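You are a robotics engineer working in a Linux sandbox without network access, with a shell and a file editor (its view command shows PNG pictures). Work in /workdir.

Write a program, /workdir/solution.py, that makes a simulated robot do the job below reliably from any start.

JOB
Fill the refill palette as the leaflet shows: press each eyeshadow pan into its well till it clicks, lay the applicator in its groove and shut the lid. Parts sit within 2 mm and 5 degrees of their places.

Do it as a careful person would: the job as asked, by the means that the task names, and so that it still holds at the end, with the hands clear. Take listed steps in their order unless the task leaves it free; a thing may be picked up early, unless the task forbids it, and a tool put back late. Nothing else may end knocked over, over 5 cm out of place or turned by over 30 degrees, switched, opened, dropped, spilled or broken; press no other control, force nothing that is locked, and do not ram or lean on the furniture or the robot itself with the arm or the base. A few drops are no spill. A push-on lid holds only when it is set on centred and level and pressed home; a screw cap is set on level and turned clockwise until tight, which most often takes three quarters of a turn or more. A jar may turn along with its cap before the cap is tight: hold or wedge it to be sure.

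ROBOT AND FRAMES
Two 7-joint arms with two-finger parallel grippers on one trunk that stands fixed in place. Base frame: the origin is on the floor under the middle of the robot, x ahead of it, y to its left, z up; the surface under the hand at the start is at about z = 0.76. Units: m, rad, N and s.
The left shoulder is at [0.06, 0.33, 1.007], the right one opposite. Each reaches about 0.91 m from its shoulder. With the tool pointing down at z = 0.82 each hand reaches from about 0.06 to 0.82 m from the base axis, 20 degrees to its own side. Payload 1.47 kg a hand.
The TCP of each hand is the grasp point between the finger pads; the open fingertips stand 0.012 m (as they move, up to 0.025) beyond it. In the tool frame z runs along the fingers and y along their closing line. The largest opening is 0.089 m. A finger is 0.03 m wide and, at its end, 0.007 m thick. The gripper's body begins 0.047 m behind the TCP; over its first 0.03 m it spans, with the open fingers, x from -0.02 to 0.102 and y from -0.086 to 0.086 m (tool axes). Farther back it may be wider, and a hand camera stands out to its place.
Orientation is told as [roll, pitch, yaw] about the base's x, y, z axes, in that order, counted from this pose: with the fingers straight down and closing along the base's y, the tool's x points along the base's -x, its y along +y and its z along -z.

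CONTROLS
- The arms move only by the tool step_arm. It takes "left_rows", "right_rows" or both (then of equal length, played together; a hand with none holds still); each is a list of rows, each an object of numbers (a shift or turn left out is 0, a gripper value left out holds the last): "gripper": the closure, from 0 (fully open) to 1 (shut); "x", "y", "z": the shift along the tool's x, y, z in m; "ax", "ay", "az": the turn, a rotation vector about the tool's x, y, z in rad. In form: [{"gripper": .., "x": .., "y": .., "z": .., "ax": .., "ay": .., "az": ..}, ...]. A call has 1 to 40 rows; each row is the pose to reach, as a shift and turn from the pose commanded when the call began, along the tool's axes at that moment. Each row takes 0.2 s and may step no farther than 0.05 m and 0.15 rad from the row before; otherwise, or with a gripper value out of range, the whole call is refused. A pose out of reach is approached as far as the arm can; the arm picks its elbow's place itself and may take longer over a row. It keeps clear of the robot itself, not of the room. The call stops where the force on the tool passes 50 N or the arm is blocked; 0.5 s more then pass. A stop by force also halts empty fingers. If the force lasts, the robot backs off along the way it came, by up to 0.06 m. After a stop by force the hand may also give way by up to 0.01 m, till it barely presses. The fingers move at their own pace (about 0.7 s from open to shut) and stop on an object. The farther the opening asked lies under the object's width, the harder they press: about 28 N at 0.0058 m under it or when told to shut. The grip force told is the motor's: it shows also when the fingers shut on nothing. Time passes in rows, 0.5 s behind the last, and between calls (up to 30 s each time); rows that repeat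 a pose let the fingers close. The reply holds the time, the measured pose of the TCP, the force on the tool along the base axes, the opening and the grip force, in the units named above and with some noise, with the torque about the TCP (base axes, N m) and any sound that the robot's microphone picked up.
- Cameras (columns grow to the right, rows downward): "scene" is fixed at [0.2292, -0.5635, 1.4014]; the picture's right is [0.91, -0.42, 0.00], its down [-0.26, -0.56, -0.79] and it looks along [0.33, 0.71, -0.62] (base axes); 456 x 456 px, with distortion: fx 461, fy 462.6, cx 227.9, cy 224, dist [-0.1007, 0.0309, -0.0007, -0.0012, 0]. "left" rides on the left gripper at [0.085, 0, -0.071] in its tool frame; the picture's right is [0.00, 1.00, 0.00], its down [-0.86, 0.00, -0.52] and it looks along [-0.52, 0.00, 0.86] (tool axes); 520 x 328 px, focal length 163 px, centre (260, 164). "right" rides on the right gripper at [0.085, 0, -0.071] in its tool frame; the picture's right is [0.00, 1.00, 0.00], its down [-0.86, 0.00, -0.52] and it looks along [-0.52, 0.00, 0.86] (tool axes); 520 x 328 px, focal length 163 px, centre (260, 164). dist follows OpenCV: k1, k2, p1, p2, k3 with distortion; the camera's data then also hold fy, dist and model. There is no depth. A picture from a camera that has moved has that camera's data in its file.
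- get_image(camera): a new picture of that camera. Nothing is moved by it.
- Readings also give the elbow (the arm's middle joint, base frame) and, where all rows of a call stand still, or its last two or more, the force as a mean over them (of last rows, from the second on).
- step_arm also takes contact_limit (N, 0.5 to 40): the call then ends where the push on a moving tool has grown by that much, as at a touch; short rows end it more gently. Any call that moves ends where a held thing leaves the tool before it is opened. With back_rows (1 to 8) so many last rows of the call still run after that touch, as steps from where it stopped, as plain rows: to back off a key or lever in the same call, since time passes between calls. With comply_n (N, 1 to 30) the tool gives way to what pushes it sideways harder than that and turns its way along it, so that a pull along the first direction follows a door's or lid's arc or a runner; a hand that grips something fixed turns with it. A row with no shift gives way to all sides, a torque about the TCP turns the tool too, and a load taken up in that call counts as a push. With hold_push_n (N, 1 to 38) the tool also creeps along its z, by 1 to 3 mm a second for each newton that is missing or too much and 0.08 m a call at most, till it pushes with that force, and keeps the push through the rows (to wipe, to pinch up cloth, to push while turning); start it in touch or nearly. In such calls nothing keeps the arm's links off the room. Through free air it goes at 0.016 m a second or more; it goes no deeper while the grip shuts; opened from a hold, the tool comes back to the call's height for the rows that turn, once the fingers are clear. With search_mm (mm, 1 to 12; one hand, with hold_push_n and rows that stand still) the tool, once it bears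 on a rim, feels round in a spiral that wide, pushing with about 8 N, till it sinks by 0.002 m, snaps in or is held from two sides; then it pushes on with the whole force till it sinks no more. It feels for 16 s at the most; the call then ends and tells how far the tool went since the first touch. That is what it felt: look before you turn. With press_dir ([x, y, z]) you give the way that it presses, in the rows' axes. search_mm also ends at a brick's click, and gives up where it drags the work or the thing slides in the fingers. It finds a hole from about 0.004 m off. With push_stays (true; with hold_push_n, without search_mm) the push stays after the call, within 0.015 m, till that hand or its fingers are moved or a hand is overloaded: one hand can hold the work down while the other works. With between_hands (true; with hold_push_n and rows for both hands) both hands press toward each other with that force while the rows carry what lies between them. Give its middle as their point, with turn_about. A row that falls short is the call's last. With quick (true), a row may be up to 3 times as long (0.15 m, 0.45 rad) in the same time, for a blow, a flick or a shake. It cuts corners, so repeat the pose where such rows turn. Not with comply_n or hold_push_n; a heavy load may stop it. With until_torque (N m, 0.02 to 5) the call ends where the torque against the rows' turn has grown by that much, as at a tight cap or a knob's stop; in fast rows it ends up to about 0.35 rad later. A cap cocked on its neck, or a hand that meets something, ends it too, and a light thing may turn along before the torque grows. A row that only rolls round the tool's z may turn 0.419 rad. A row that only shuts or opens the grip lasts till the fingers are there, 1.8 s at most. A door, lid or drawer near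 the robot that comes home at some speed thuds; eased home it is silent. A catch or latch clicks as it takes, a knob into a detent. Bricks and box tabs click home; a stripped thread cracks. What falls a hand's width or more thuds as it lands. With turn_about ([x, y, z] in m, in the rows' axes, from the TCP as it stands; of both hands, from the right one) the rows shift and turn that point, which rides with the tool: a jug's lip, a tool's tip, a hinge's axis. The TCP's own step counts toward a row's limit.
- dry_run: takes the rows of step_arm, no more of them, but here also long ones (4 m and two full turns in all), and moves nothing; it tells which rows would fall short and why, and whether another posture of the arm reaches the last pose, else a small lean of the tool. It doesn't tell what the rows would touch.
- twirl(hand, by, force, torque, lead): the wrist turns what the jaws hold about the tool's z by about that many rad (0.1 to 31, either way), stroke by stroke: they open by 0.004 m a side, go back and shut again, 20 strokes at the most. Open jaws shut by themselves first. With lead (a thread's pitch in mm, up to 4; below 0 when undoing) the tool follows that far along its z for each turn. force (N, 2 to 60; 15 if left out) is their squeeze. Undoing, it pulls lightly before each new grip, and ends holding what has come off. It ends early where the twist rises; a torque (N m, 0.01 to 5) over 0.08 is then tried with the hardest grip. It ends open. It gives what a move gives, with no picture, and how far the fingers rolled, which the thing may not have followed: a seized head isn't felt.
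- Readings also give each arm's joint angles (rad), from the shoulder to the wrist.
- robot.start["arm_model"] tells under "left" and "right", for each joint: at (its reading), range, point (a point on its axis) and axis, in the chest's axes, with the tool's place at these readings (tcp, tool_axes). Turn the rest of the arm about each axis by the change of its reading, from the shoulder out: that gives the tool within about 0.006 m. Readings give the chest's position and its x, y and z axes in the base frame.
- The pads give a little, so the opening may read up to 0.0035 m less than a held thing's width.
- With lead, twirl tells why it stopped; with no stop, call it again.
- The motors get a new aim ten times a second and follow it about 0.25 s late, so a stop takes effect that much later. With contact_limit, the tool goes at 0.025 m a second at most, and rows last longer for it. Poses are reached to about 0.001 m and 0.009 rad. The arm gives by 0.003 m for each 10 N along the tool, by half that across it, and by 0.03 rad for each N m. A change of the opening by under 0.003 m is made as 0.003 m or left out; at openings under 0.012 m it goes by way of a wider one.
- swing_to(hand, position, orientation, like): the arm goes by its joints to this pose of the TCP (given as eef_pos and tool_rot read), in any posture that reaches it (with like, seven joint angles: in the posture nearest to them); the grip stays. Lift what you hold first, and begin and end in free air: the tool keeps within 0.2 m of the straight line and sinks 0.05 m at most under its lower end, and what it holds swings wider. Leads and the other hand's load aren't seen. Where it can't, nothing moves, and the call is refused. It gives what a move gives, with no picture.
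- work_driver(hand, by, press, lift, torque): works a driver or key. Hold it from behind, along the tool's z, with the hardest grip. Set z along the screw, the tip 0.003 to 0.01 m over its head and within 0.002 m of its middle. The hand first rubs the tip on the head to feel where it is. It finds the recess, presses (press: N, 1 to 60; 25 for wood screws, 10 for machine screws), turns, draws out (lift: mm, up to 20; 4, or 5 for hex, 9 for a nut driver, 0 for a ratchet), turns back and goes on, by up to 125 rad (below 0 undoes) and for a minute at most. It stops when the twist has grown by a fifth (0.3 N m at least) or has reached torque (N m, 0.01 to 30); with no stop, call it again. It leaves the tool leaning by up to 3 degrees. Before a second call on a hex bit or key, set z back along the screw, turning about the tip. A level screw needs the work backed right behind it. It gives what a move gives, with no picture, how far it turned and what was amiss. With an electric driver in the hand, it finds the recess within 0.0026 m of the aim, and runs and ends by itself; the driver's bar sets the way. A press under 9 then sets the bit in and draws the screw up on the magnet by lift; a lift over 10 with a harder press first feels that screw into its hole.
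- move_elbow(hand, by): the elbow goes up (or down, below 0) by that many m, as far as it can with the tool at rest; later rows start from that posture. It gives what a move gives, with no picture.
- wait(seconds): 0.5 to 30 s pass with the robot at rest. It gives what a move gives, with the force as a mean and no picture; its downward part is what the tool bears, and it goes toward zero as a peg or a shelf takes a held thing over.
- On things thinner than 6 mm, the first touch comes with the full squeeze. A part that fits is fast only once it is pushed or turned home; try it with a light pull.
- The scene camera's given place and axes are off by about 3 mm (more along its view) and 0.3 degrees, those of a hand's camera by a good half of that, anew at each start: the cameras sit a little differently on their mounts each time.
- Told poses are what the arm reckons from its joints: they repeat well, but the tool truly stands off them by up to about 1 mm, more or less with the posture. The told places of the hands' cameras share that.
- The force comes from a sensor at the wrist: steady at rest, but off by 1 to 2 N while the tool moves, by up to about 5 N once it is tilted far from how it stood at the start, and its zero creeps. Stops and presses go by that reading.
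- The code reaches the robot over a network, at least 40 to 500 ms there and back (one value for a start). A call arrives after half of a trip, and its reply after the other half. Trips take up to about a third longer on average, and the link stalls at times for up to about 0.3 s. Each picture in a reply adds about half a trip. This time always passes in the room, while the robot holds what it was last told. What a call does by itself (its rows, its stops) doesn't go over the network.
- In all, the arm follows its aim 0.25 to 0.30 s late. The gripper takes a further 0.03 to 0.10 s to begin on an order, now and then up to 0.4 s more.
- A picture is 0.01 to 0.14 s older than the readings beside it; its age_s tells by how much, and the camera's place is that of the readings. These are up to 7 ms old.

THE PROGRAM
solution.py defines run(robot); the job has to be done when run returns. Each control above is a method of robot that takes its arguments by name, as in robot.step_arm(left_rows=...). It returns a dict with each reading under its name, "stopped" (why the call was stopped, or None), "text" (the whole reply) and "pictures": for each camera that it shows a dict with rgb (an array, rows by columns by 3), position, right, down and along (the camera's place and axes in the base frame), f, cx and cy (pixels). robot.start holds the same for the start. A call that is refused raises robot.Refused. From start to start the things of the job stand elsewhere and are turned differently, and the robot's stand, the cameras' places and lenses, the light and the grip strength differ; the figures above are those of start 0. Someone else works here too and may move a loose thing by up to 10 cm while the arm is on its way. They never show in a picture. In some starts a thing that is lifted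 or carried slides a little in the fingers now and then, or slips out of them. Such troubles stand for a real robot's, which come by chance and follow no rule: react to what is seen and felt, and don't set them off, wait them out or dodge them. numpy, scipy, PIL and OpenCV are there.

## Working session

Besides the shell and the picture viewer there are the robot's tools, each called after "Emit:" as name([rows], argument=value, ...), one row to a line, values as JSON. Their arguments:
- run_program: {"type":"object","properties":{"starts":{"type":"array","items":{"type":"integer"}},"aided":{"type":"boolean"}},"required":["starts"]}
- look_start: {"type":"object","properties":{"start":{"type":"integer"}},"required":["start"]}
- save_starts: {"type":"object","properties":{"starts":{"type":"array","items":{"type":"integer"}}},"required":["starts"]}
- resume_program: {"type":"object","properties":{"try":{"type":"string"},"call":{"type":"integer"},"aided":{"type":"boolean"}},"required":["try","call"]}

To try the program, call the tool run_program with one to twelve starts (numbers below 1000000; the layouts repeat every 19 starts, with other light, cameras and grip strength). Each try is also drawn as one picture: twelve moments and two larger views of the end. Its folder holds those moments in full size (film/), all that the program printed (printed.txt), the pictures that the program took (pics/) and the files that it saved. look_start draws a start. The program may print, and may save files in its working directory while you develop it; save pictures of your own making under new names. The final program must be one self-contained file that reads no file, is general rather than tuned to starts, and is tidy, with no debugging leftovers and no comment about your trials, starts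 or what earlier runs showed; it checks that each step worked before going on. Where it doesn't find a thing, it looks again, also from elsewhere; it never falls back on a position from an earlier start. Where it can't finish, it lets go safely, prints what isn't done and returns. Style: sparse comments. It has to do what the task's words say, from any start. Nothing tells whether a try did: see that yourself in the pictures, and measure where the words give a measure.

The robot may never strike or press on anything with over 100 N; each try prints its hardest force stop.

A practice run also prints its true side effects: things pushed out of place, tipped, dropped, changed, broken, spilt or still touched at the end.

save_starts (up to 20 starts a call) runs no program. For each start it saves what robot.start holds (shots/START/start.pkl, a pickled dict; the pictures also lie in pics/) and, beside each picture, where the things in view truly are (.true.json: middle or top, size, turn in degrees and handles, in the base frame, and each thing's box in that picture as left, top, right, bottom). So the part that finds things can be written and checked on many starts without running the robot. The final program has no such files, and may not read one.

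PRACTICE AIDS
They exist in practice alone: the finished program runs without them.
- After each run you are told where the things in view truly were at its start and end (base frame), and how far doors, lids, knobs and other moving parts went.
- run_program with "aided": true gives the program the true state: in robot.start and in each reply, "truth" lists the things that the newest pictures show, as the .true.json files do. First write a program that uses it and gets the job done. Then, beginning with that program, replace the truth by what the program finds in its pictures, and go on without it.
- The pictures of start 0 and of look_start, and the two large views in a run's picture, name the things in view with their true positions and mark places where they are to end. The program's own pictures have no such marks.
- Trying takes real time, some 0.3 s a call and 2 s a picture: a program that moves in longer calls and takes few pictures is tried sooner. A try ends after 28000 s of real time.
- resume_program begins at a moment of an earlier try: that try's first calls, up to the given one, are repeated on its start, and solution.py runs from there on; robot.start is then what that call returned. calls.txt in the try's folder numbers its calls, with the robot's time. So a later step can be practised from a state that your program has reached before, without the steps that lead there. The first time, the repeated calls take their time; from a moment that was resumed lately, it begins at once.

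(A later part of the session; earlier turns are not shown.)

View /workdir/v/a.png

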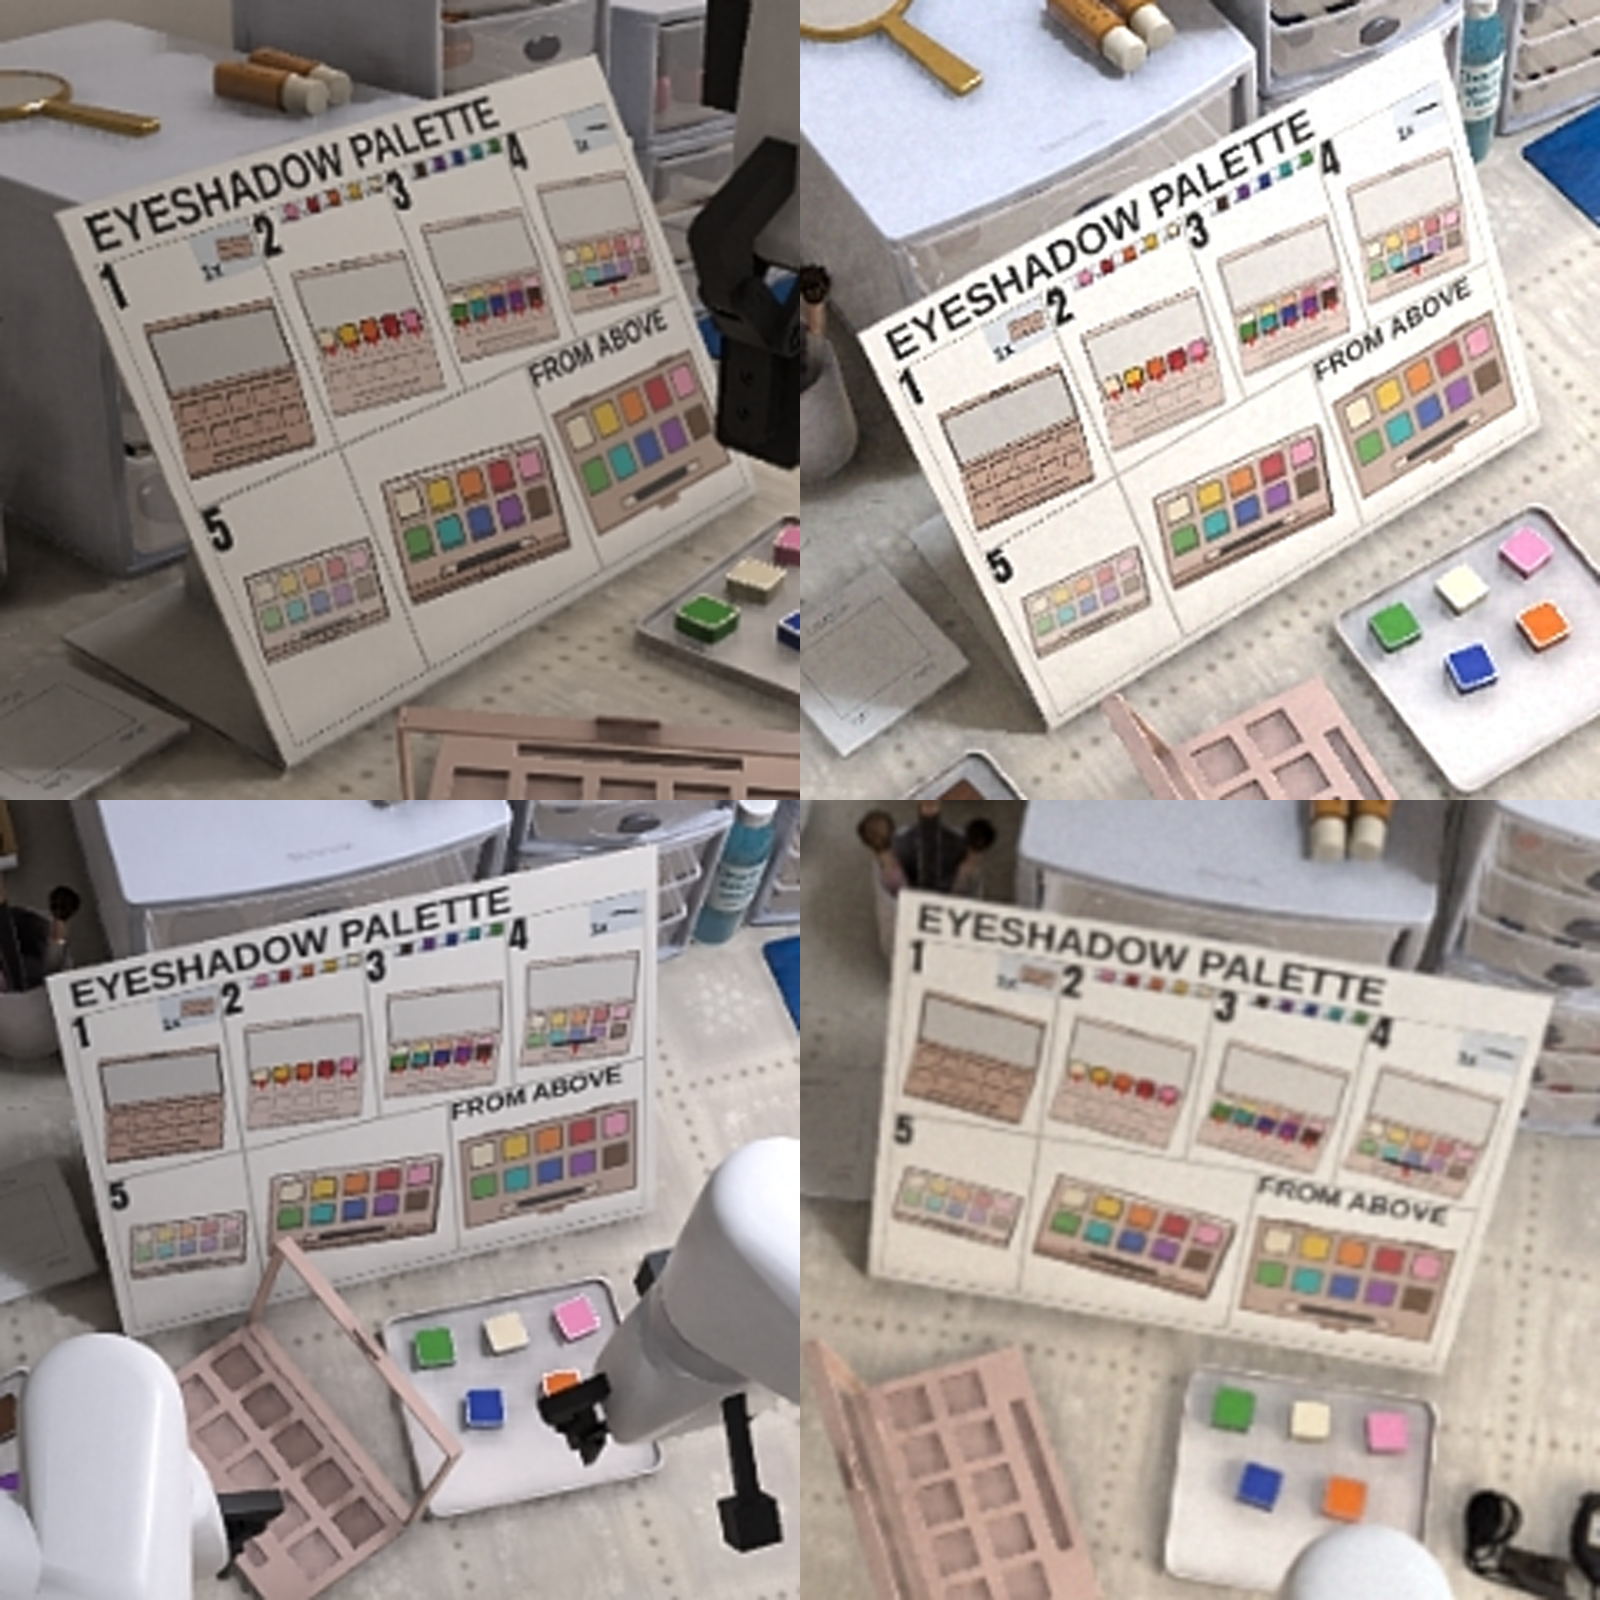

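Emit:
look_start(start=18)

```text
clock: 0.0
left_eef_pos: [0.4253, 0.1826, 1.0192]
left_tool_rot: [0.0, 0.0, 0.0]
left_contact_force: [0.0, 0.0, 0.0]
left_torque: [0.0, 0.0, 0.0]
left_gripper_width: 0.0887
left_gripper_force: 0.1
left_joint angles: [0.677, -0.293, -0.262, 2.182, -0.079, 1.246, -2.688]
left_elbow: [0.04, 0.3631, 1.3021]
right_eef_pos: [0.3594, -0.1557, 1.1053]
right_tool_rot: [0.0, 0.0, 0.0]
right_contact_force: [0.0, 0.0, 0.0]
right_torque: [0.0, 0.0, 0.0]
right_gripper_width: 0.0887
right_gripper_force: 0.1
right_joint angles: [1.133, -0.497, -0.443, 2.059, -0.206, 1.539, -2.4]
right_elbow: [0.039, -0.428, 1.2869]
chest position: [0.0, -0.0002, 1.0071]
chest axes: [[1.0, 0.0, 0.0], [0.0, 1.0, 0.0], [0.0, 0.0, 1.0]]
pictures: runs/002_start18/pics/000_scene.png, runs/002_start18/pics/000_right.png, runs/002_start18/pics/000_left.png
```

View /workdir/runs/002_start18/pics/000_left.png

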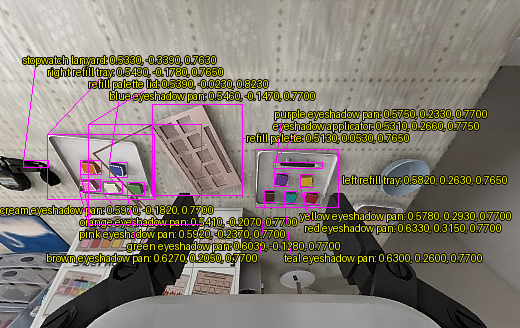

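```bash
cd /workdir; cat > tab.py <<'E'
import json,pickle,numpy as np
for s in range(19):
    T={}
    for c in ('scene','left','right'):
        for t in json.load(open(f'shots/{s}/pics/000_{c}.true.json'))['things']: T[t['name']]=t
    d=pickle.load(open(f'shots/{s}/start.pkl','rb'))
    p=T['refill palette'];l=T.get('refill palette lid')
    print(s,'pal',p['centre'],p['yaw'],'lid',l['now'],l['handles'],l['pivot'],[(t['centre'],t['yaw']) for k,t in T.items() if 'tray' in k])
    print('    hands',d['left_eef_pos'],d['right_eef_pos'],np.round(np.abs(d['left_tool_rot']+d['right_tool_rot']).max(),2),[k for k in T if 'pan' not in k and 'refill' not in k and 'appl' not in k])
    print('    ',' '.join(f"{k.split()[0][:3]}:{t['centre'][0]:.3f},{t['centre'][1]:.3f},{t['yaw']:.0f}" for k,t in sorted(T.items()) if 'eyesh' in k))
E
python3 tab.py
```

```text
0 pal [0.513, 0.096, 0.765] 158.0 lid 105.0 [[0.48, 0.013, 0.881]] [0.492, 0.044, 0.771] [([0.584, 0.313, 0.765], -72.0), ([0.567, -0.145, 0.765], -92.0)]
    hands [0.4141, 0.2079, 1.0446] [0.3599, -0.1529, 1.1001] 0.0 ['stopwatch lanyard']
     blu:0.562,-0.115,-103 bro:0.647,0.276,-68 cre:0.615,-0.147,-89 eye:0.535,0.297,-72 gre:0.617,-0.092,-96 ora:0.560,-0.175,-96 pin:0.613,-0.202,-82 pur:0.588,0.283,-82 red:0.613,0.381,-82 tea:0.630,0.328,-75 yel:0.569,0.340,-61
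1 pal [0.558, 0.039, 0.765] 103.0 lid 105.0 [[0.471, 0.019, 0.881]] [0.503, 0.026, 0.771] [([0.635, 0.266, 0.765], -86.0), ([0.6, -0.189, 0.765], -90.0)]
    hands [0.4464, 0.226, 1.0332] [0.3564, -0.162, 1.1065] 0.0 ['little powder bowl']
     blu:0.594,-0.159,-100 bro:0.688,0.215,-82 cre:0.648,-0.189,-86 eye:0.584,0.262,-86 gre:0.648,-0.134,-93 ora:0.594,-0.219,-93 pin:0.648,-0.244,-79 pur:0.632,0.236,-96 red:0.679,0.325,-96 tea:0.683,0.270,-89 yel:0.627,0.296,-75
2 pal [0.519, 0.044, 0.765] 37.0 lid 105.0 [[0.466, 0.115, 0.881]] [0.486, 0.089, 0.771] [([0.554, -0.186, 0.765], -85.0)]
    hands [0.3668, 0.1376, 1.0766] [0.4122, -0.2122, 1.0934] 0.01 ['stopwatch lanyard', 'knotted lanyard hank']
     blu:0.546,-0.156,-96 bro:0.615,0.205,-92 cre:0.602,-0.181,-82 eye:0.521,0.269,-95 gre:0.597,-0.127,-89 ora:0.551,-0.216,-89 pin:0.607,-0.236,-75 pur:0.564,0.234,-106 red:0.625,0.314,-106 tea:0.620,0.259,-99 yel:0.569,0.294,-85
3 pal [0.63, -0.064, 0.765] -89.0 lid 105.0 [[0.719, -0.064, 0.881]] [0.686, -0.064, 0.771] [([0.611, -0.277, 0.765], -91.0)]
    hands [0.3923, 0.5536, 1.0774] [0.4042, -0.2259, 1.0702] 0.0 ['little powder bowl', 'knotted lanyard hank']
     blu:0.606,-0.247,-102 bro:0.666,0.116,-95 cre:0.659,-0.278,-88 eye:0.575,0.185,-98 gre:0.660,-0.223,-95 ora:0.605,-0.307,-95 pin:0.658,-0.333,-81 pur:0.616,0.149,-109 red:0.682,0.225,-109 tea:0.674,0.171,-102 yel:0.625,0.208,-88
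4 pal [0.699, 0.065, 0.765] -20.0 lid 105.0 [[0.73, 0.149, 0.881]] [0.719, 0.117, 0.771] [([0.706, 0.278, 0.765], -88.0), ([0.708, -0.2, 0.765], -89.0)]
    hands [0.4774, 0.2395, 1.0011] [0.4186, -0.1974, 1.0793] 0.0 ['little powder bowl']
     blu:0.701,-0.170,-99 bro:0.755,0.225,-85 cre:0.756,-0.199,-85 eye:0.654,0.277,-88 gre:0.755,-0.144,-92 ora:0.703,-0.230,-92 pin:0.757,-0.254,-78 pur:0.701,0.248,-99 red:0.752,0.335,-99 tea:0.754,0.280,-92 yel:0.699,0.308,-78Traceback (most recent call last):
  File "/workdir/tab.py", line 8, in <module>
    print(s,'pal',p['centre'],p['yaw'],'lid',l['now'],l['handles'],l['pivot'],[(t['centre'],t['yaw']) for k,t in T.items() if 'tray' in k])
                                             ~^^^^^^^
TypeError: 'NoneType' object is not subscriptable
```

```bash
cd /workdir; sed -i "s/l=T.get('refill palette lid')/l=T.get('refill palette lid',dict(now=0,handles=0,pivot=0))/" tab.py; python3 tab.py | tail -n +16 | cut -c1-260
```

```text
5 pal [0.646, -0.014, 0.765] -79.0 lid 0 0 0 [([0.655, -0.239, 0.765], -89.0)]
    hands [0.4621, 0.6534, 1.0091] [0.4058, -0.2225, 1.0506] 0.0 ['little powder bowl', 'stopwatch lanyard']
     blu:0.648,-0.209,-99 bro:0.737,0.198,-91 cre:0.703,-0.238,-85 eye:0.641,0.261,-95 gre:0.702,-0.183,-92 ora:0.649,-0.269,-92 pin:0.704,-0.293,-78 pur:0.685,0.227,-105 red:0.746,0.307,-105 tea:0.741,0.252,-98 yel:0.690,0.287,-84
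6 pal [0.644, 0.011, 0.765] 176.0 lid 105.0 [[0.637, -0.078, 0.881]] [0.64, -0.045, 0.771] [([0.648, -0.23, 0.765], -96.0)]
    hands [0.4595, 0.6565, 1.0183] [0.415, -0.2042, 1.0807] 0.0 ['little powder bowl', 'stopwatch lanyard']
     blu:0.646,-0.200,-106 bro:0.733,0.158,-96 cre:0.696,-0.235,-92 eye:0.644,0.229,-99 gre:0.702,-0.180,-99 ora:0.639,-0.260,-99 pin:0.691,-0.290,-85 pur:0.684,0.192,-110 red:0.751,0.267,-110 tea:0.742,0.212,-103 yel:0.694,0.251,-89
7 pal [0.627, -0.078, 0.765] 28.0 lid 105.0 [[0.586, 0.001, 0.881]] [0.601, -0.028, 0.771] [([0.672, -0.297, 0.765], -89.0)]
    hands [0.3952, 0.5493, 1.0914] [0.4212, -0.2761, 1.0271] 0.0 ['stopwatch lanyard', 'whistle']
     blu:0.665,-0.268,-99 bro:0.748,0.147,-64 cre:0.720,-0.296,-85 eye:0.634,0.159,-67 gre:0.719,-0.241,-92 ora:0.667,-0.328,-92 pin:0.722,-0.351,-78 pur:0.688,0.149,-78 red:0.706,0.248,-78 tea:0.727,0.197,-71 yel:0.665,0.204,-57
8 pal [0.589, -0.085, 0.765] -166.0 lid 105.0 [[0.61, -0.172, 0.881]] [0.602, -0.139, 0.771] [([0.62, -0.294, 0.765], -88.0), ([0.612, 0.117, 0.765], -77.0)]
    hands [0.3887, 0.0449, 1.0842] [0.3963, -0.2391, 1.0548] 0.0 ['stopwatch lanyard']
     blu:0.613,-0.265,-99 bro:0.671,0.073,-74 cre:0.668,-0.293,-85 eye:0.561,0.105,-77 gre:0.666,-0.238,-92 ora:0.615,-0.325,-92 pin:0.670,-0.348,-78 pur:0.612,0.086,-88 red:0.647,0.181,-88 tea:0.659,0.127,-81 yel:0.599,0.145,-67
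9 pal [0.609, 0.023, 0.765] 0.0 lid 105.0 [[0.61, 0.112, 0.881]] [0.61, 0.079, 0.771] [([0.669, 0.26, 0.765], -105.0), ([0.643, -0.189, 0.765], -99.0)]
    hands [0.465, 0.2344, 1.0405] [0.4236, -0.1861, 1.0389] 0.0 ['stopwatch lanyard']
     blu:0.642,-0.159,-109 bro:0.701,0.194,-102 cre:0.690,-0.197,-95 eye:0.619,0.274,-105 gre:0.699,-0.142,-102 ora:0.632,-0.218,-102 pin:0.682,-0.251,-88 pur:0.656,0.233,-116 red:0.730,0.300,-116 tea:0.716,0.247,-109 yel:0.671,0.291,-95
10 pal [0.6, -0.078, 0.765] -6.0 lid 105.0 [[0.61, 0.011, 0.881]] [0.606, -0.022, 0.771] [([0.64, -0.26, 0.765], -93.0)]
    hands [0.4896, 0.6164, 1.0103] [0.3836, -0.2577, 1.0942] 0.0 ['little powder bowl', 'makeup sponge']
     blu:0.635,-0.229,-103 bro:0.747,0.101,-82 cre:0.688,-0.262,-89 eye:0.643,0.147,-85 gre:0.691,-0.207,-96 ora:0.633,-0.289,-96 pin:0.685,-0.317,-82 pur:0.691,0.121,-96 red:0.738,0.210,-96 tea:0.742,0.155,-89 yel:0.686,0.181,-75
11 pal [0.602, -0.021, 0.765] -88.0 lid 105.0 [[0.691, -0.018, 0.881]] [0.658, -0.019, 0.771] [([0.599, -0.234, 0.765], -85.0), ([0.62, 0.223, 0.765], -70.0)]
    hands [0.4285, 0.1749, 1.0638] [0.4258, -0.182, 1.0594] 0.0 ['stopwatch lanyard']
     blu:0.591,-0.204,-96 bro:0.684,0.187,-67 cre:0.647,-0.230,-82 eye:0.571,0.205,-70 gre:0.643,-0.175,-89 ora:0.596,-0.264,-89 pin:0.652,-0.284,-75 pur:0.624,0.192,-81 red:0.646,0.291,-81 tea:0.665,0.239,-74 yel:0.604,0.249,-60
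12 pal [0.638, -0.014, 0.765] -102.0 lid 0 0 0 []
    hands [0.3742, 0.578, 1.0775] [0.3298, -0.6261, 1.036] 0.0 ['stopwatch lanyard', 'little powder bowl']
     blu:0.664,-0.201,-101 bro:0.718,0.168,-76 cre:0.717,-0.232,-87 eye:0.610,0.204,-80 gre:0.718,-0.177,-94 ora:0.663,-0.261,-94 pin:0.717,-0.287,-80 pur:0.660,0.183,-90 red:0.698,0.276,-90 tea:0.708,0.222,-83 yel:0.650,0.242,-69
13 pal [0.517, -0.01, 0.765] -102.0 lid 0 0 0 [([0.561, -0.245, 0.765], -94.0)]
    hands [0.4488, 0.1128, 1.0481] [0.5875, -0.2754, 1.0025] 0.0 ['knotted lanyard hank', 'leaflet', 'stopwatch lanyard']
     blu:0.558,-0.215,-105 bro:0.633,0.180,-79 cre:0.609,-0.249,-91 eye:0.527,0.222,-83 gre:0.613,-0.194,-98 ora:0.553,-0.275,-98 pin:0.605,-0.304,-84 pur:0.577,0.198,-93 red:0.620,0.289,-93 tea:0.626,0.235,-86 yel:0.569,0.258,-72
14 pal [0.638, -0.062, 0.765] -81.0 lid 0 0 0 [([0.623, -0.296, 0.765], -94.0)]
    hands [0.4908, 0.6147, 0.9975] [0.3986, -0.2346, 1.0931] 0.0 ['little powder bowl', 'makeup sponge', 'sponge dish']
     blu:0.619,-0.266,-105 bro:0.693,0.131,-81 cre:0.671,-0.300,-91 eye:0.588,0.175,-84 gre:0.675,-0.245,-98 ora:0.615,-0.326,-98 pin:0.667,-0.355,-84 pur:0.637,0.150,-95 red:0.682,0.240,-95 tea:0.688,0.186,-88 yel:0.631,0.210,-74
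15 pal [0.55, -0.056, 0.765] 45.0 lid 105.0 [[0.487, 0.007, 0.881]] [0.51, -0.016, 0.771] [([0.596, 0.2, 0.765], -97.0), ([0.55, -0.286, 0.765], -86.0)]
    hands [0.4472, 0.119, 1.0308] [0.4107, -0.27, 1.0532] 0.0 ['stopwatch lanyard']
     blu:0.541,-0.257,-96 bro:0.637,0.140,-93 cre:0.597,-0.283,-82 eye:0.544,0.206,-97 gre:0.593,-0.228,-89 ora:0.546,-0.317,-89 pin:0.602,-0.338,-75 pur:0.586,0.171,-107 red:0.650,0.249,-107 tea:0.643,0.194,-100 yel:0.593,0.231,-86
16 pal [0.566, -0.022, 0.765] -172.0 lid 105.0 [[0.578, -0.11, 0.881]] [0.574, -0.077, 0.771] [([0.606, -0.234, 0.765], -89.0)]
    hands [0.3774, 0.5743, 1.0812] [0.4138, -0.2073, 1.0606] 0.0 ['stopwatch lanyard', 'knotted lanyard hank']
     blu:0.599,-0.204,-99 bro:0.692,0.203,-59 cre:0.654,-0.232,-85 eye:0.578,0.205,-62 gre:0.652,-0.177,-92 ora:0.600,-0.264,-92 pin:0.655,-0.287,-78 pur:0.633,0.200,-73 red:0.641,0.301,-73 tea:0.667,0.252,-66 yel:0.605,0.253,-52
17 pal [0.55, 0.063, 0.765] -158.0 lid 105.0 [[0.583, -0.02, 0.881]] [0.571, 0.011, 0.771] [([0.558, -0.139, 0.765], -93.0), ([0.576, 0.276, 0.765], -76.0)]
    hands [0.4307, 0.1698, 1.0176] [0.4376, -0.1497, 1.0367] 0.0 ['stopwatch lanyard']
     blu:0.553,-0.109,-103 bro:0.636,0.235,-72 cre:0.606,-0.141,-89 eye:0.525,0.264,-76 gre:0.608,-0.086,-96 ora:0.550,-0.169,-96 pin:0.603,-0.196,-82 pur:0.577,0.246,-86 red:0.609,0.341,-86 tea:0.622,0.288,-79 yel:0.563,0.304,-65
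18 pal [0.513, 0.053, 0.765] -161.0 lid 105.0 [[0.542, -0.032, 0.881]] [0.531, 0.0, 0.771] [([0.582, 0.263, 0.765], -93.0), ([0.549, -0.178, 0.765], -96.0)]
    hands [0.4253, 0.1826, 1.0192] [0.3594, -0.1557, 1.1053] 0.0 ['stopwatch lanyard']
     blu:0.546,-0.147,-106 bro:0.627,0.205,-90 cre:0.597,-0.182,-92 eye:0.531,0.266,-93 gre:0.603,-0.128,-99 ora:0.541,-0.207,-99 pin:0.592,-0.237,-85 pur:0.575,0.233,-104 red:0.633,0.315,-104 tea:0.630,0.260,-97 yel:0.578,0.293,-83
```

```bash
cd /workdir; mkdir -p dev; cat > dev/base.py <<'E'
import time, pickle
import numpy as np
import cv2
from scipy.spatial.transform import Rotation as Rot

DOWN = np.diag([-1.0, 1.0, -1.0])
def rz(a): return Rot.from_rotvec([0, 0, a]).as_matrix()
def tool(yaw, pitch=0.0, roll=0.0): return Rot.from_euler('xyz', [roll, pitch, yaw]).as_matrix() @ DOWN
LOG = []
def keep(tag, r):
    LOG.append((tag, r))
    with open('log.pkl', 'wb') as f: pickle.dump(LOG, f)

class Arm:
    def __init__(s, robot, hand):
        s.robot, s.hand = robot, hand
        s.read(robot.start); s.p, s.R = s.mp.copy(), s.mR.copy()
    def read(s, r):
        s.r = r
        s.mp = np.array(r[s.hand + '_eef_pos']); s.mR = Rot.from_euler('xyz', r[s.hand + '_tool_rot']).as_matrix() @ DOWN
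        s.f = np.array(r[s.hand + '_contact_force']); s.w = r[s.hand + '_gripper_width']; s.q = r[s.hand + '_joint angles']
        return r
    def rows(s, poses, grip=None):
        out = []
        for p, R in poses:
            d = s.R.T @ (p - s.p); a = Rot.from_matrix(s.R.T @ R).as_rotvec()
            row = dict(zip(('x', 'y', 'z', 'ax', 'ay', 'az'), map(float, np.r_[d, a])))
            if grip is not None: row['gripper'] = float(grip)
            out.append(row)
        return out
    def move(s, p=None, R=None, grip=None, step=0.04, turn=0.14, hold=0, **kw):
        p = s.p if p is None else np.array(p, float); R = s.R if R is None else R
        a = Rot.from_matrix(s.R.T @ R).as_rotvec()
        n = max(1, int(np.ceil(max(np.linalg.norm(p - s.p) / step, np.linalg.norm(a) / turn))))
        poses = [(s.p + (p - s.p) * k / n, s.R @ Rot.from_rotvec(a * k / n).as_matrix()) for k in range(1, n + 1)] + [(p, R)] * hold
        while poses:
            part, poses = poses[:40], poses[40:]
            r = s.read(s.robot.step_arm(**{s.hand + '_rows': s.rows(part, grip)}, **kw))
            s.p, s.R = part[-1]
            if r['stopped']:
                s.p, s.R = s.mp.copy(), s.mR.copy(); break
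        return r
    def look(s, tag=''):
        r = s.read(s.robot.get_image(camera=s.hand)); keep(tag, r); return r['pictures'][s.hand]
def truth(r): return {t['name']: t for t in r.get('truth', [])}
E
cat > dev/e1.py <<'E'
def run(robot):
    print(type(robot.start['truth']), str(robot.start['truth'])[:600])
    print([m for m in dir(robot) if not m.startswith('_')])
    A = Arm(robot, 'right')
    c = np.array([0.63, -0.064, 0.0])
    t=time.time()
    r = A.move(c + [-0.03, 0, 0.95], tool(0)); print(r['text'], list(r), list(r['pictures']), time.time()-t)
    t=time.time(); A.look('hi'); print(A.r['text'], time.time()-t)
    A.move(c + [0.0, 0, 0.86]); A.look('mid')
    A.move(c + [0.02, 0, 0.81]); A.look('low')
    A.move(c + [0.02, 0.06, 0.81], grip=1, hold=3); A.look('low2')
    A.move(c + [0.02, -0.06, 0.81], grip=0.6, hold=3); A.look('low3')
    A.move(c + [-0.03, 0, 0.93], grip=0)
    A.move([0.62, -0.277, 0.93]); A.look('tray')
    A.move([0.64, -0.277, 0.82]); A.look('tray2')
    A.move([0.64, -0.277, 0.9])
    A.move([0.45, -0.2, 0.9])
    for g in (1.0, 0.85, 0.7, 0.6, 0.5, 0.0):
        A.move([0.45, -0.2, 0.795], grip=g, hold=4)
        print('free', A.mp, A.p, A.f, A.w)
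        r = A.move([0.45, -0.2, 0.765], step=0.002, contact_limit=3)
        print(g, r['stopped'], A.mp, A.f, A.w)
        if g == 1.0: print(r['text'])
        r = A.move(hold=2); print('  still', A.mp, A.f)
        A.move([0.45, -0.2, 0.795])
    A.move([0.45, -0.2, 0.9])
    print(robot.dry_run(right_rows=[dict(az=3.0)]))
    print(robot.dry_run(right_rows=[dict(az=-3.0)]))
    print(robot.dry_run(right_rows=[dict(x=-0.5)]))
    print(A.q)
E
cat dev/base.py dev/e1.py > solution.py
```

```text
(no output)
```

Emit:
run_program(starts=[3], aided=true)

```text
start 3: the program crashed; ended at 3 s after 2 calls; force stops 0; side effects: none; picture: runs/003_start3/film.png
truly, at the start (base frame, m): refill palette middle [0.63, -0.064, 0.765], turned -89.0 degrees; eyeshadow applicator middle [0.575, 0.185, 0.775], turned -98.0 degrees; cream eyeshadow pan middle [0.659, -0.278, 0.77], turned -88.0 degrees; yellow eyeshadow pan middle [0.625, 0.208, 0.77], turned -88.0 degrees; orange eyeshadow pan middle [0.605, -0.307, 0.77], turned -95.0 degrees; red eyeshadow pan middle [0.682, 0.225, 0.77], turned -109.0 degrees; pink eyeshadow pan middle [0.658, -0.333, 0.77], turned -81.0 degrees; green eyeshadow pan middle [0.66, -0.223, 0.77], turned -95.0 degrees; teal eyeshadow pan middle [0.674, 0.171, 0.77], turned -102.0 degrees; blue eyeshadow pan middle [0.606, -0.247, 0.77], turned -102.0 degrees; purple eyeshadow pan middle [0.616, 0.149, 0.77], turned -109.0 degrees; brown eyeshadow pan middle [0.666, 0.116, 0.77], turned -95.0 degrees; right refill tray middle [0.611, -0.277, 0.765], turned -91.0 degrees; little powder bowl middle [0.61, 0.41, 0.776], turned -90.0 degrees; refill palette lid middle [0.71, -0.064, 0.823], turned to 105.0 degrees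 (shut 0.0, open 105.0); knotted lanyard hank middle [0.618, -0.432, 0.767], turned -98.0 degrees
truly, at the end (base frame, m): refill palette middle [0.63, -0.064, 0.765], turned -89.0 degrees; eyeshadow applicator middle [0.575, 0.185, 0.775], turned -98.0 degrees; cream eyeshadow pan middle [0.659, -0.278, 0.77], turned -88.0 degrees; yellow eyeshadow pan middle [0.625, 0.208, 0.77], turned -88.0 degrees; orange eyeshadow pan middle [0.605, -0.307, 0.77], turned -95.0 degrees; red eyeshadow pan middle [0.682, 0.225, 0.77], turned -109.0 degrees; pink eyeshadow pan middle [0.658, -0.333, 0.77], turned -81.0 degrees; green eyeshadow pan middle [0.66, -0.223, 0.77], turned -95.0 degrees; teal eyeshadow pan middle [0.674, 0.171, 0.77], turned -102.0 degrees; blue eyeshadow pan middle [0.606, -0.247, 0.77], turned -102.0 degrees; purple eyeshadow pan middle [0.616, 0.149, 0.77], turned -109.0 degrees; brown eyeshadow pan middle [0.666, 0.116, 0.77], turned -95.0 degrees; refill palette lid middle [0.71, -0.064, 0.823], turned to 105.0 degrees (shut 0.0, open 105.0); leaflet middle [0.823, -0.176, 0.893], turned -90.0 degrees; right refill tray middle [0.611, -0.277, 0.765], turned -91.0 degrees; left refill tray middle [0.627, 0.178, 0.765], turned -98.0 degrees
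truly, parts that move: refill palette lid turns from 0 (shut) to 105 (open) degrees: 105 at the start, 105 to 105 on the way, 105 at the end
, 'foot_top_z': [0.76, 0.771]}, {'name': 'eyeshadow applicator', 'centre': [0.575, 0.185, 0.775], 'size': [0.11, 0.009, 0.009], 'yaw': -98.0, 'tilt': 0, 'foot_top_z': [0.771, 0.78]}, {'name': 'cream eyeshadow pan', 'centre': [0.659, -0.278, 0.77], 'size': [0.028, 0.028, 0.013], 'yaw': -88.0, 'tilt': 0, 'foot_top_z': [0.764, 0.777]}, {'name': 'yellow eyeshadow pan', 'centre': [0.625, 0.208, 0.77], 'size': [0.028, 0.028, 0.013], 'yaw': -88.0, 'tilt': 0, 'foot_top_z': [0.764, 0.777]}
['Refused', 'start']
clock: 2.3
left_eef_pos: [0.3924, 0.5536, 1.0775]
left_tool_rot: [0.0, 0.0, 0.0]
left_contact_force: [0.3, 0.2, 0.5]
left_torque: [-0.03, 0.05, 0.0]
left_gripper_width: 0.0888
left_gripper_force: 0.1
left_joint angles: [-0.663, -0.267, 0.061, 2.0, 0.016, 1.407, 2.534]
left_elbow: [0.0411, 0.311, 1.3029]
right_eef_pos: [0.6003, -0.0637, 0.95]
right_tool_rot: [-0.004, 0.005, 0.0]
right_contact_force: [0.1, 0.6, 0.5]
right_torque: [-0.08, 0.01, 0.0]
right_gripper_width: 0.0888
right_gripper_force: 0.1
right_joint angles: [1.131, 0.675, -0.963, 1.429, 0.555, 1.33, -3.004]
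right_elbow: [0.1869, -0.162, 1.2171]
right joints allow a turn about the tool's z of: [6.283, -0.175]
chest position: [-0.0002, -0.0001, 1.0071]
chest axes: [[1.0, 0.0, 0.0], [0.0, 1.0, 0.0], [0.0, 0.0, 1.0]] ['stopped', 'text', 'clock', 'left_eef_pos', 'left_tool_rot', 'left_contact_force', 'left_torque', 'left_gripper_width', 'left_gripper_force', 'left_joint angles', 'left_elbow', 'right_eef_pos', 'right_tool_rot', 'right_contact_force', 'right_torque', 'right_gripper_width', 'right_gripper_force', 'right_joint angles', 'right_elbow', "right joints allow a turn about the tool's z of", 'chest position', 'chest axes', 'truth', 'pictures'] [] 1.9750192165374756
Traceback (most recent call last):
  File "solution.py", line 53, in run
    t=time.time(); A.look('hi'); print(A.r['text'], time.time()-t)
                   ~~~~~~^^^^^^
  File "solution.py", line 44, in look
    r = s.read(s.robot.get_image(camera=s.hand)); keep(tag, r); return r['pictures'][s.hand]
  File "solution.py", line 20, in read
    s.mp = np.array(r[s.hand + '_eef_pos']); s.mR = Rot.from_euler('xyz', r[s.hand + '_tool_rot']).as_matrix() @ DOWN
                    ~^^^^^^^^^^^^^^^^^^^^^
KeyError: 'right_eef_pos'
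```

```bash
cd /workdir; python3 - <<'E'
s=open('dev/base.py').read()
s=s.replace("r = s.read(s.robot.get_image(camera=s.hand)); keep(tag, r);","r = s.robot.get_image(camera=s.hand); r['arm'] = (s.mp, s.mR, s.w); s.last = r; keep(tag, r);")
open('dev/base.py','w').write(s)
s=open('dev/e1.py').read()
s=s.replace("print(A.r['text'], time.time()-t)","print(A.last['text'], list(A.last), time.time()-t)").replace("    print(type(robot.start['truth']), str(robot.start['truth'])[:600])\n","").replace("print(r['text'], list(r), list(r['pictures']), time.time()-t)","").replace("        if g == 1.0: print(r['text'])\n","")
open('dev/e1.py','w').write(s)
E
cat dev/base.py dev/e1.py > solution.py
```

```text
(no output)
```

Emit:
run_program(starts=[3], aided=true)

```text
start 3: the program ran to its end; ended at 69 s after 45 calls; force stops 0; side effects: none; picture: runs/004_start3/film.png
truly, at the start (base frame, m): refill palette middle [0.63, -0.064, 0.765], turned -89.0 degrees; eyeshadow applicator middle [0.575, 0.185, 0.775], turned -98.0 degrees; cream eyeshadow pan middle [0.659, -0.278, 0.77], turned -88.0 degrees; yellow eyeshadow pan middle [0.625, 0.208, 0.77], turned -88.0 degrees; orange eyeshadow pan middle [0.605, -0.307, 0.77], turned -95.0 degrees; red eyeshadow pan middle [0.682, 0.225, 0.77], turned -109.0 degrees; pink eyeshadow pan middle [0.658, -0.333, 0.77], turned -81.0 degrees; green eyeshadow pan middle [0.66, -0.223, 0.77], turned -95.0 degrees; teal eyeshadow pan middle [0.674, 0.171, 0.77], turned -102.0 degrees; blue eyeshadow pan middle [0.606, -0.247, 0.77], turned -102.0 degrees; purple eyeshadow pan middle [0.616, 0.149, 0.77], turned -109.0 degrees; brown eyeshadow pan middle [0.666, 0.116, 0.77], turned -95.0 degrees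; right refill tray middle [0.611, -0.277, 0.765], turned -91.0 degrees; little powder bowl middle [0.61, 0.41, 0.776], turned -90.0 degrees; refill palette lid middle [0.71, -0.064, 0.823], turned to 105.0 degrees (shut 0.0, open 105.0); knotted lanyard hank middle [0.618, -0.432, 0.767], turned -98.0 degrees
truly, at the end (base frame, m): refill palette middle [0.63, -0.064, 0.765], turned -89.0 degrees; eyeshadow applicator middle [0.575, 0.185, 0.775], turned -98.0 degrees; cream eyeshadow pan middle [0.659, -0.278, 0.77], turned -88.0 degrees; yellow eyeshadow pan middle [0.625, 0.208, 0.77], turned -88.0 degrees; orange eyeshadow pan middle [0.605, -0.307, 0.77], turned -95.0 degrees; red eyeshadow pan middle [0.682, 0.225, 0.77], turned -109.0 degrees; pink eyeshadow pan middle [0.658, -0.333, 0.77], turned -81.0 degrees; green eyeshadow pan middle [0.66, -0.223, 0.77], turned -95.0 degrees; teal eyeshadow pan middle [0.674, 0.171, 0.77], turned -102.0 degrees; blue eyeshadow pan middle [0.606, -0.247, 0.77], turned -102.0 degrees; purple eyeshadow pan middle [0.616, 0.149, 0.77], turned -109.0 degrees; brown eyeshadow pan middle [0.666, 0.116, 0.77], turned -95.0 degrees; right refill tray middle [0.611, -0.277, 0.765], turned -91.0 degrees; refill palette lid middle [0.71, -0.064, 0.823], turned to 105.0 degrees (shut 0.0, open 105.0); stopwatch lanyard middle [0.583, -0.439, 0.763]; stopwatch lanyard middle [0.587, -0.443, 0.762]
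truly, parts that move: refill palette lid turns from 0 (shut) to 105 (open) degrees: 105 at the start, 105 to 105 on the way, 105 at the end
[0.76, 0.771]}, {'name': 'eyeshadow applicator', 'centre': [0.575, 0.185, 0.775], 'size': [0.11, 0.009, 0.009], 'yaw': -98.0, 'tilt': 0, 'foot_top_z': [0.771, 0.78]}, {'name': 'cream eyeshadow pan', 'centre': [0.659, -0.278, 0.77], 'size': [0.028, 0.028, 0.013], 'yaw': -88.0, 'tilt': 0, 'foot_top_z': [0.764, 0.777]}, {'name': 'yellow eyeshadow pan', 'centre': [0.625, 0.208, 0.77], 'size': [0.028, 0.028, 0.013], 'yaw': -88.0, 'tilt': 0, 'foot_top_z': [0.764, 0.777]}, {'name': 'orange eyeshadow pan', 'centre': [0.605, -0.307, 0.77], 'size': [0.028, 0.028, 0.013], 'yaw': -95.0, 'tilt': 0, 'foot_top_z': [0.764, 0.777]}, {'name': 'red eyeshadow pan', 'centre': [0.682, 0.225, 0.77], 'size': [0.028, 0.028, 0.013], 'yaw': -109.0, 'tilt': 0, 'foot_top_z': [0.764, 0.777]}, {'name': 'pink eyeshadow pan', 'centre': [0.658, -0.333, 0.77], 'size': [0.028, 0.028, 0.013], 'yaw': -81.0, 'tilt': 0, 'foot_top_z': [0.764, 0.777]}, {'name': 'green eyeshadow pan', 'centre': [0.66, -0.223, 0.77], 'size': [0.028, 0.028, 0.013], 'yaw': -95.0, 'tilt': 0, 'foot_top_z': [0.764, 0.777]}, {'name': 'teal eyeshadow pan', 'centre': [0.674, 0.171, 0.77], 'size': [0.028, 0.028, 0.013], 'yaw': -102.0, 'tilt': 0, 'foot_top_z': [0.764, 0.777]}, {'name': 'blue eyeshadow pan', 'centre': [0.606, -0.247, 0.77], 'size': [0.028, 0.028, 0.013], 'yaw': -102.0, 'tilt': 0, 'foot_top_z': [0.764, 0.777]}, {'name': 'purple eyeshadow pan', 'centre': [0.616, 0.149, 0.77], 'size': [0.028, 0.028, 0.013], 'yaw': -109.0, 'tilt': 0, 'foot_top_z': [0.764, 0.777]}, {'name': 'brown eyeshadow pan', 'centre': [0.666, 0.116, 0.77], 'size': [0.028, 0.028, 0.013], 'yaw': -95.0, 'tilt': 0, 'foot_top_z':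 [0.764, 0.777]}, {'name': 'right refill tray', 'centre': [0.611, -0.277, 0.765], 'size': [0.18, 0.16, 0.011], 'yaw': -91.0, 'tilt': 0, 'foot_top_z': [0.76, 0.771]}, {'name': 'refill palette lid', 'centre': [0.71, -0.064, 0.823], 'handles': [[0.719, -0.064, 0.881]], 'moves': 'turns', 'axis': [-0.01, 1.0, 0.0], 'pivot': [0.686, -0.064, 0.771], 'now': 105.0, 'shut_open': [0.0, 105.0]}, {'name': 'stopwatch lanyard', 'centre': [0.583, -0.439, 0.763], 'corners': [[0.595, -0.419, 0.763], [0.59, -0.418, 0.763], [0.577, -0.466, 0.763], [0.577, -0.466, 0.763]], 'top_z': 0.763}, {'name': 'stopwatch lanyard', 'centre': [0.587, -0.443, 0.762], 'corners': [[0.595, -0.424, 0.763], [0.591, -0.424, 0.763], [0.581, -0.467, 0.763], [0.581, -0.467, 0.763]], 'top_z': 0.763}], 'pictures': {}}
[0.211, -0.108, 0.112, 2.363, 0.016, 0.883, -2.829]
```

```bash
cd /workdir; ls runs/004_start3 runs/004_start3/pics runs/004_start3/film; cut -c1-330 runs/004_start3/printed.txt; python3 -c "
import pickle,cv2,numpy as np
L=pickle.load(open('runs/004_start3/log.pkl','rb'))
o=[cv2.resize(r['pictures']['right']['rgb'][:,:,::-1],None,fx=1.8,fy=1.8,interpolation=cv2.INTER_CUBIC) for t,r in L]
cv2.imwrite('v/a.png',np.vstack([np.hstack(o[0:2]),np.hstack(o[2:4]),np.hstack([o[4],o[6]])]))
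"
```

```text
runs/004_start3:
calls.txt
film
film.png
log.pkl
pics
printed.txt
solution.py

runs/004_start3/film:
00_0s.png
01_6s.png
02_11s.png
03_19s.png
04_25s.png
05_32s.png
06_39s.png
07_46s.png
08_53s.png
09_60s.png
10_65s.png
11_69s.png

runs/004_start3/pics:
000_left.json
000_left.png
000_right.json
000_right.png
000_scene.json
000_scene.png
002_right.json
002_right.png
004_right.json
004_right.png
007_right.json
007_right.png
009_right.json
009_right.png
011_right.json
011_right.png
015_right.json
015_right.png
018_right.json
018_right.png
['Refused', 'start']
taken ['stopped', 'text', 'taken', 'truth', 'pictures', 'arm'] 0.9082202911376953
free [ 0.4491 -0.2002  0.7957] [ 0.45  -0.2    0.795] [ 0.1  0.3 -0.7] 0.0
1.0 stopped in row 8 (right hand): the force on the tool changed by as much as was asked; the commanded pose now lies on the row's line, as far along as the tool got [ 0.45   -0.2     0.7843] [-0.2  0.2  0.1] 0.0
  still [ 0.45   -0.2     0.7843] [0.2 0.2 0.2]
free [ 0.4498 -0.2001  0.7952] [ 0.45  -0.2    0.795] [0.3 0.  0. ] 0.0129
0.85 stopped in row 7 (right hand): the force on the tool changed by as much as was asked; the commanded pose now lies on the row's line, as far along as the tool got [ 0.4501 -0.1998  0.7851] [0.3 0.3 0.4] 0.0129
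  still [ 0.45   -0.1998  0.7851] [0.2 0.1 0. ]
free [ 0.4498 -0.2003  0.795 ] [ 0.45  -0.2    0.795] [-0.2  0.3 -0.6] 0.0266
0.7 stopped in row 7 (right hand): the force on the tool changed by as much as was asked; the commanded pose now lies on the row's line, as far along as the tool got [ 0.4501 -0.2     0.785 ] [0.1 0.1 0.3] 0.0266
  still [ 0.4501 -0.2     0.785 ] [0.1 0.1 0.2]
free [ 0.4497 -0.2001  0.7947] [ 0.45  -0.2    0.795] [0.1 0.6 0. ] 0.0359
0.6 stopped in row 8 (right hand): the force on the tool changed by as much as was asked; the commanded pose now lies on the row's line, as far along as the tool got [ 0.4493 -0.2007  0.7844] [0.  0.4 0.2] 0.0359
  still [ 0.4493 -0.2006  0.7844] [ 0.   0.3 -0.2]
free [ 0.4506 -0.1996  0.7947] [ 0.45  -0.2    0.795] [ 0.4  0.4 -0.7] 0.0448
0.5 stopped in row 8 (right hand): the force on the tool changed by as much as was asked; the commanded pose now lies on the row's line, as far along as the tool got [ 0.4508 -0.1993  0.7835] [-0.1  0.1  0.4] 0.0448
  still [ 0.4507 -0.1993  0.7835] [-0.3  0.3  0. ]
free [ 0.4497 -0.2006  0.7952] [ 0.45  -0.2    0.795] [ 0.1  0.3 -0.3] 0.0888
0.0 stopped in row 14 (right hand): the force on the tool changed by as much as was asked; the commanded pose now lies on the row's line, as far along as the tool got [ 0.4496 -0.2005  0.772 ] [ 0.1 -0.1  0.1] 0.0888
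  still [ 0.4496 -0.2004  0.772 ] [-0.1 -0.1 -0.2]
{'stopped': None, 'text': 'every row is in reach', 'every row is in reach': '', 'truth': [{'name': 'refill palette', 'centre': [0.63, -0.064, 0.765], 'size': [0.196, 0.112, 0.011], 'yaw': -89.0, 'tilt': 0, 'foot_top_z': [0.76, 0.771]}, {'name': 'eyeshadow applicator', 'centre': [0.575, 0.185, 0.775], 'size': [0.11, 0.009, 0.009]
{'stopped': None, 'text': 'right hand would fall short: row 1 (row 1: joint 2, 7 at its end (1 is at the shoulder); short by 0.0 m and 1.78 rad; another posture of the arm reaches the last pose)', 'right hand would fall short': 'row 1 (row 1: joint 2, 7 at its end (1 is at the shoulder); short by 0.0 m and 1.78 rad; another post
{'stopped': None, 'text': 'right hand would fall short: row 1 (row 1: the arm is stretched; short by 0.193 m and 0.0 rad; no clear posture reaches the last pose from here)', 'right hand would fall short': 'row 1 (row 1: the arm is stretched; short by 0.193 m and 0.0 rad; no clear posture reaches the last pose from here)', 'truth
[0.211, -0.108, 0.112, 2.363, 0.016, 0.883, -2.829]
```

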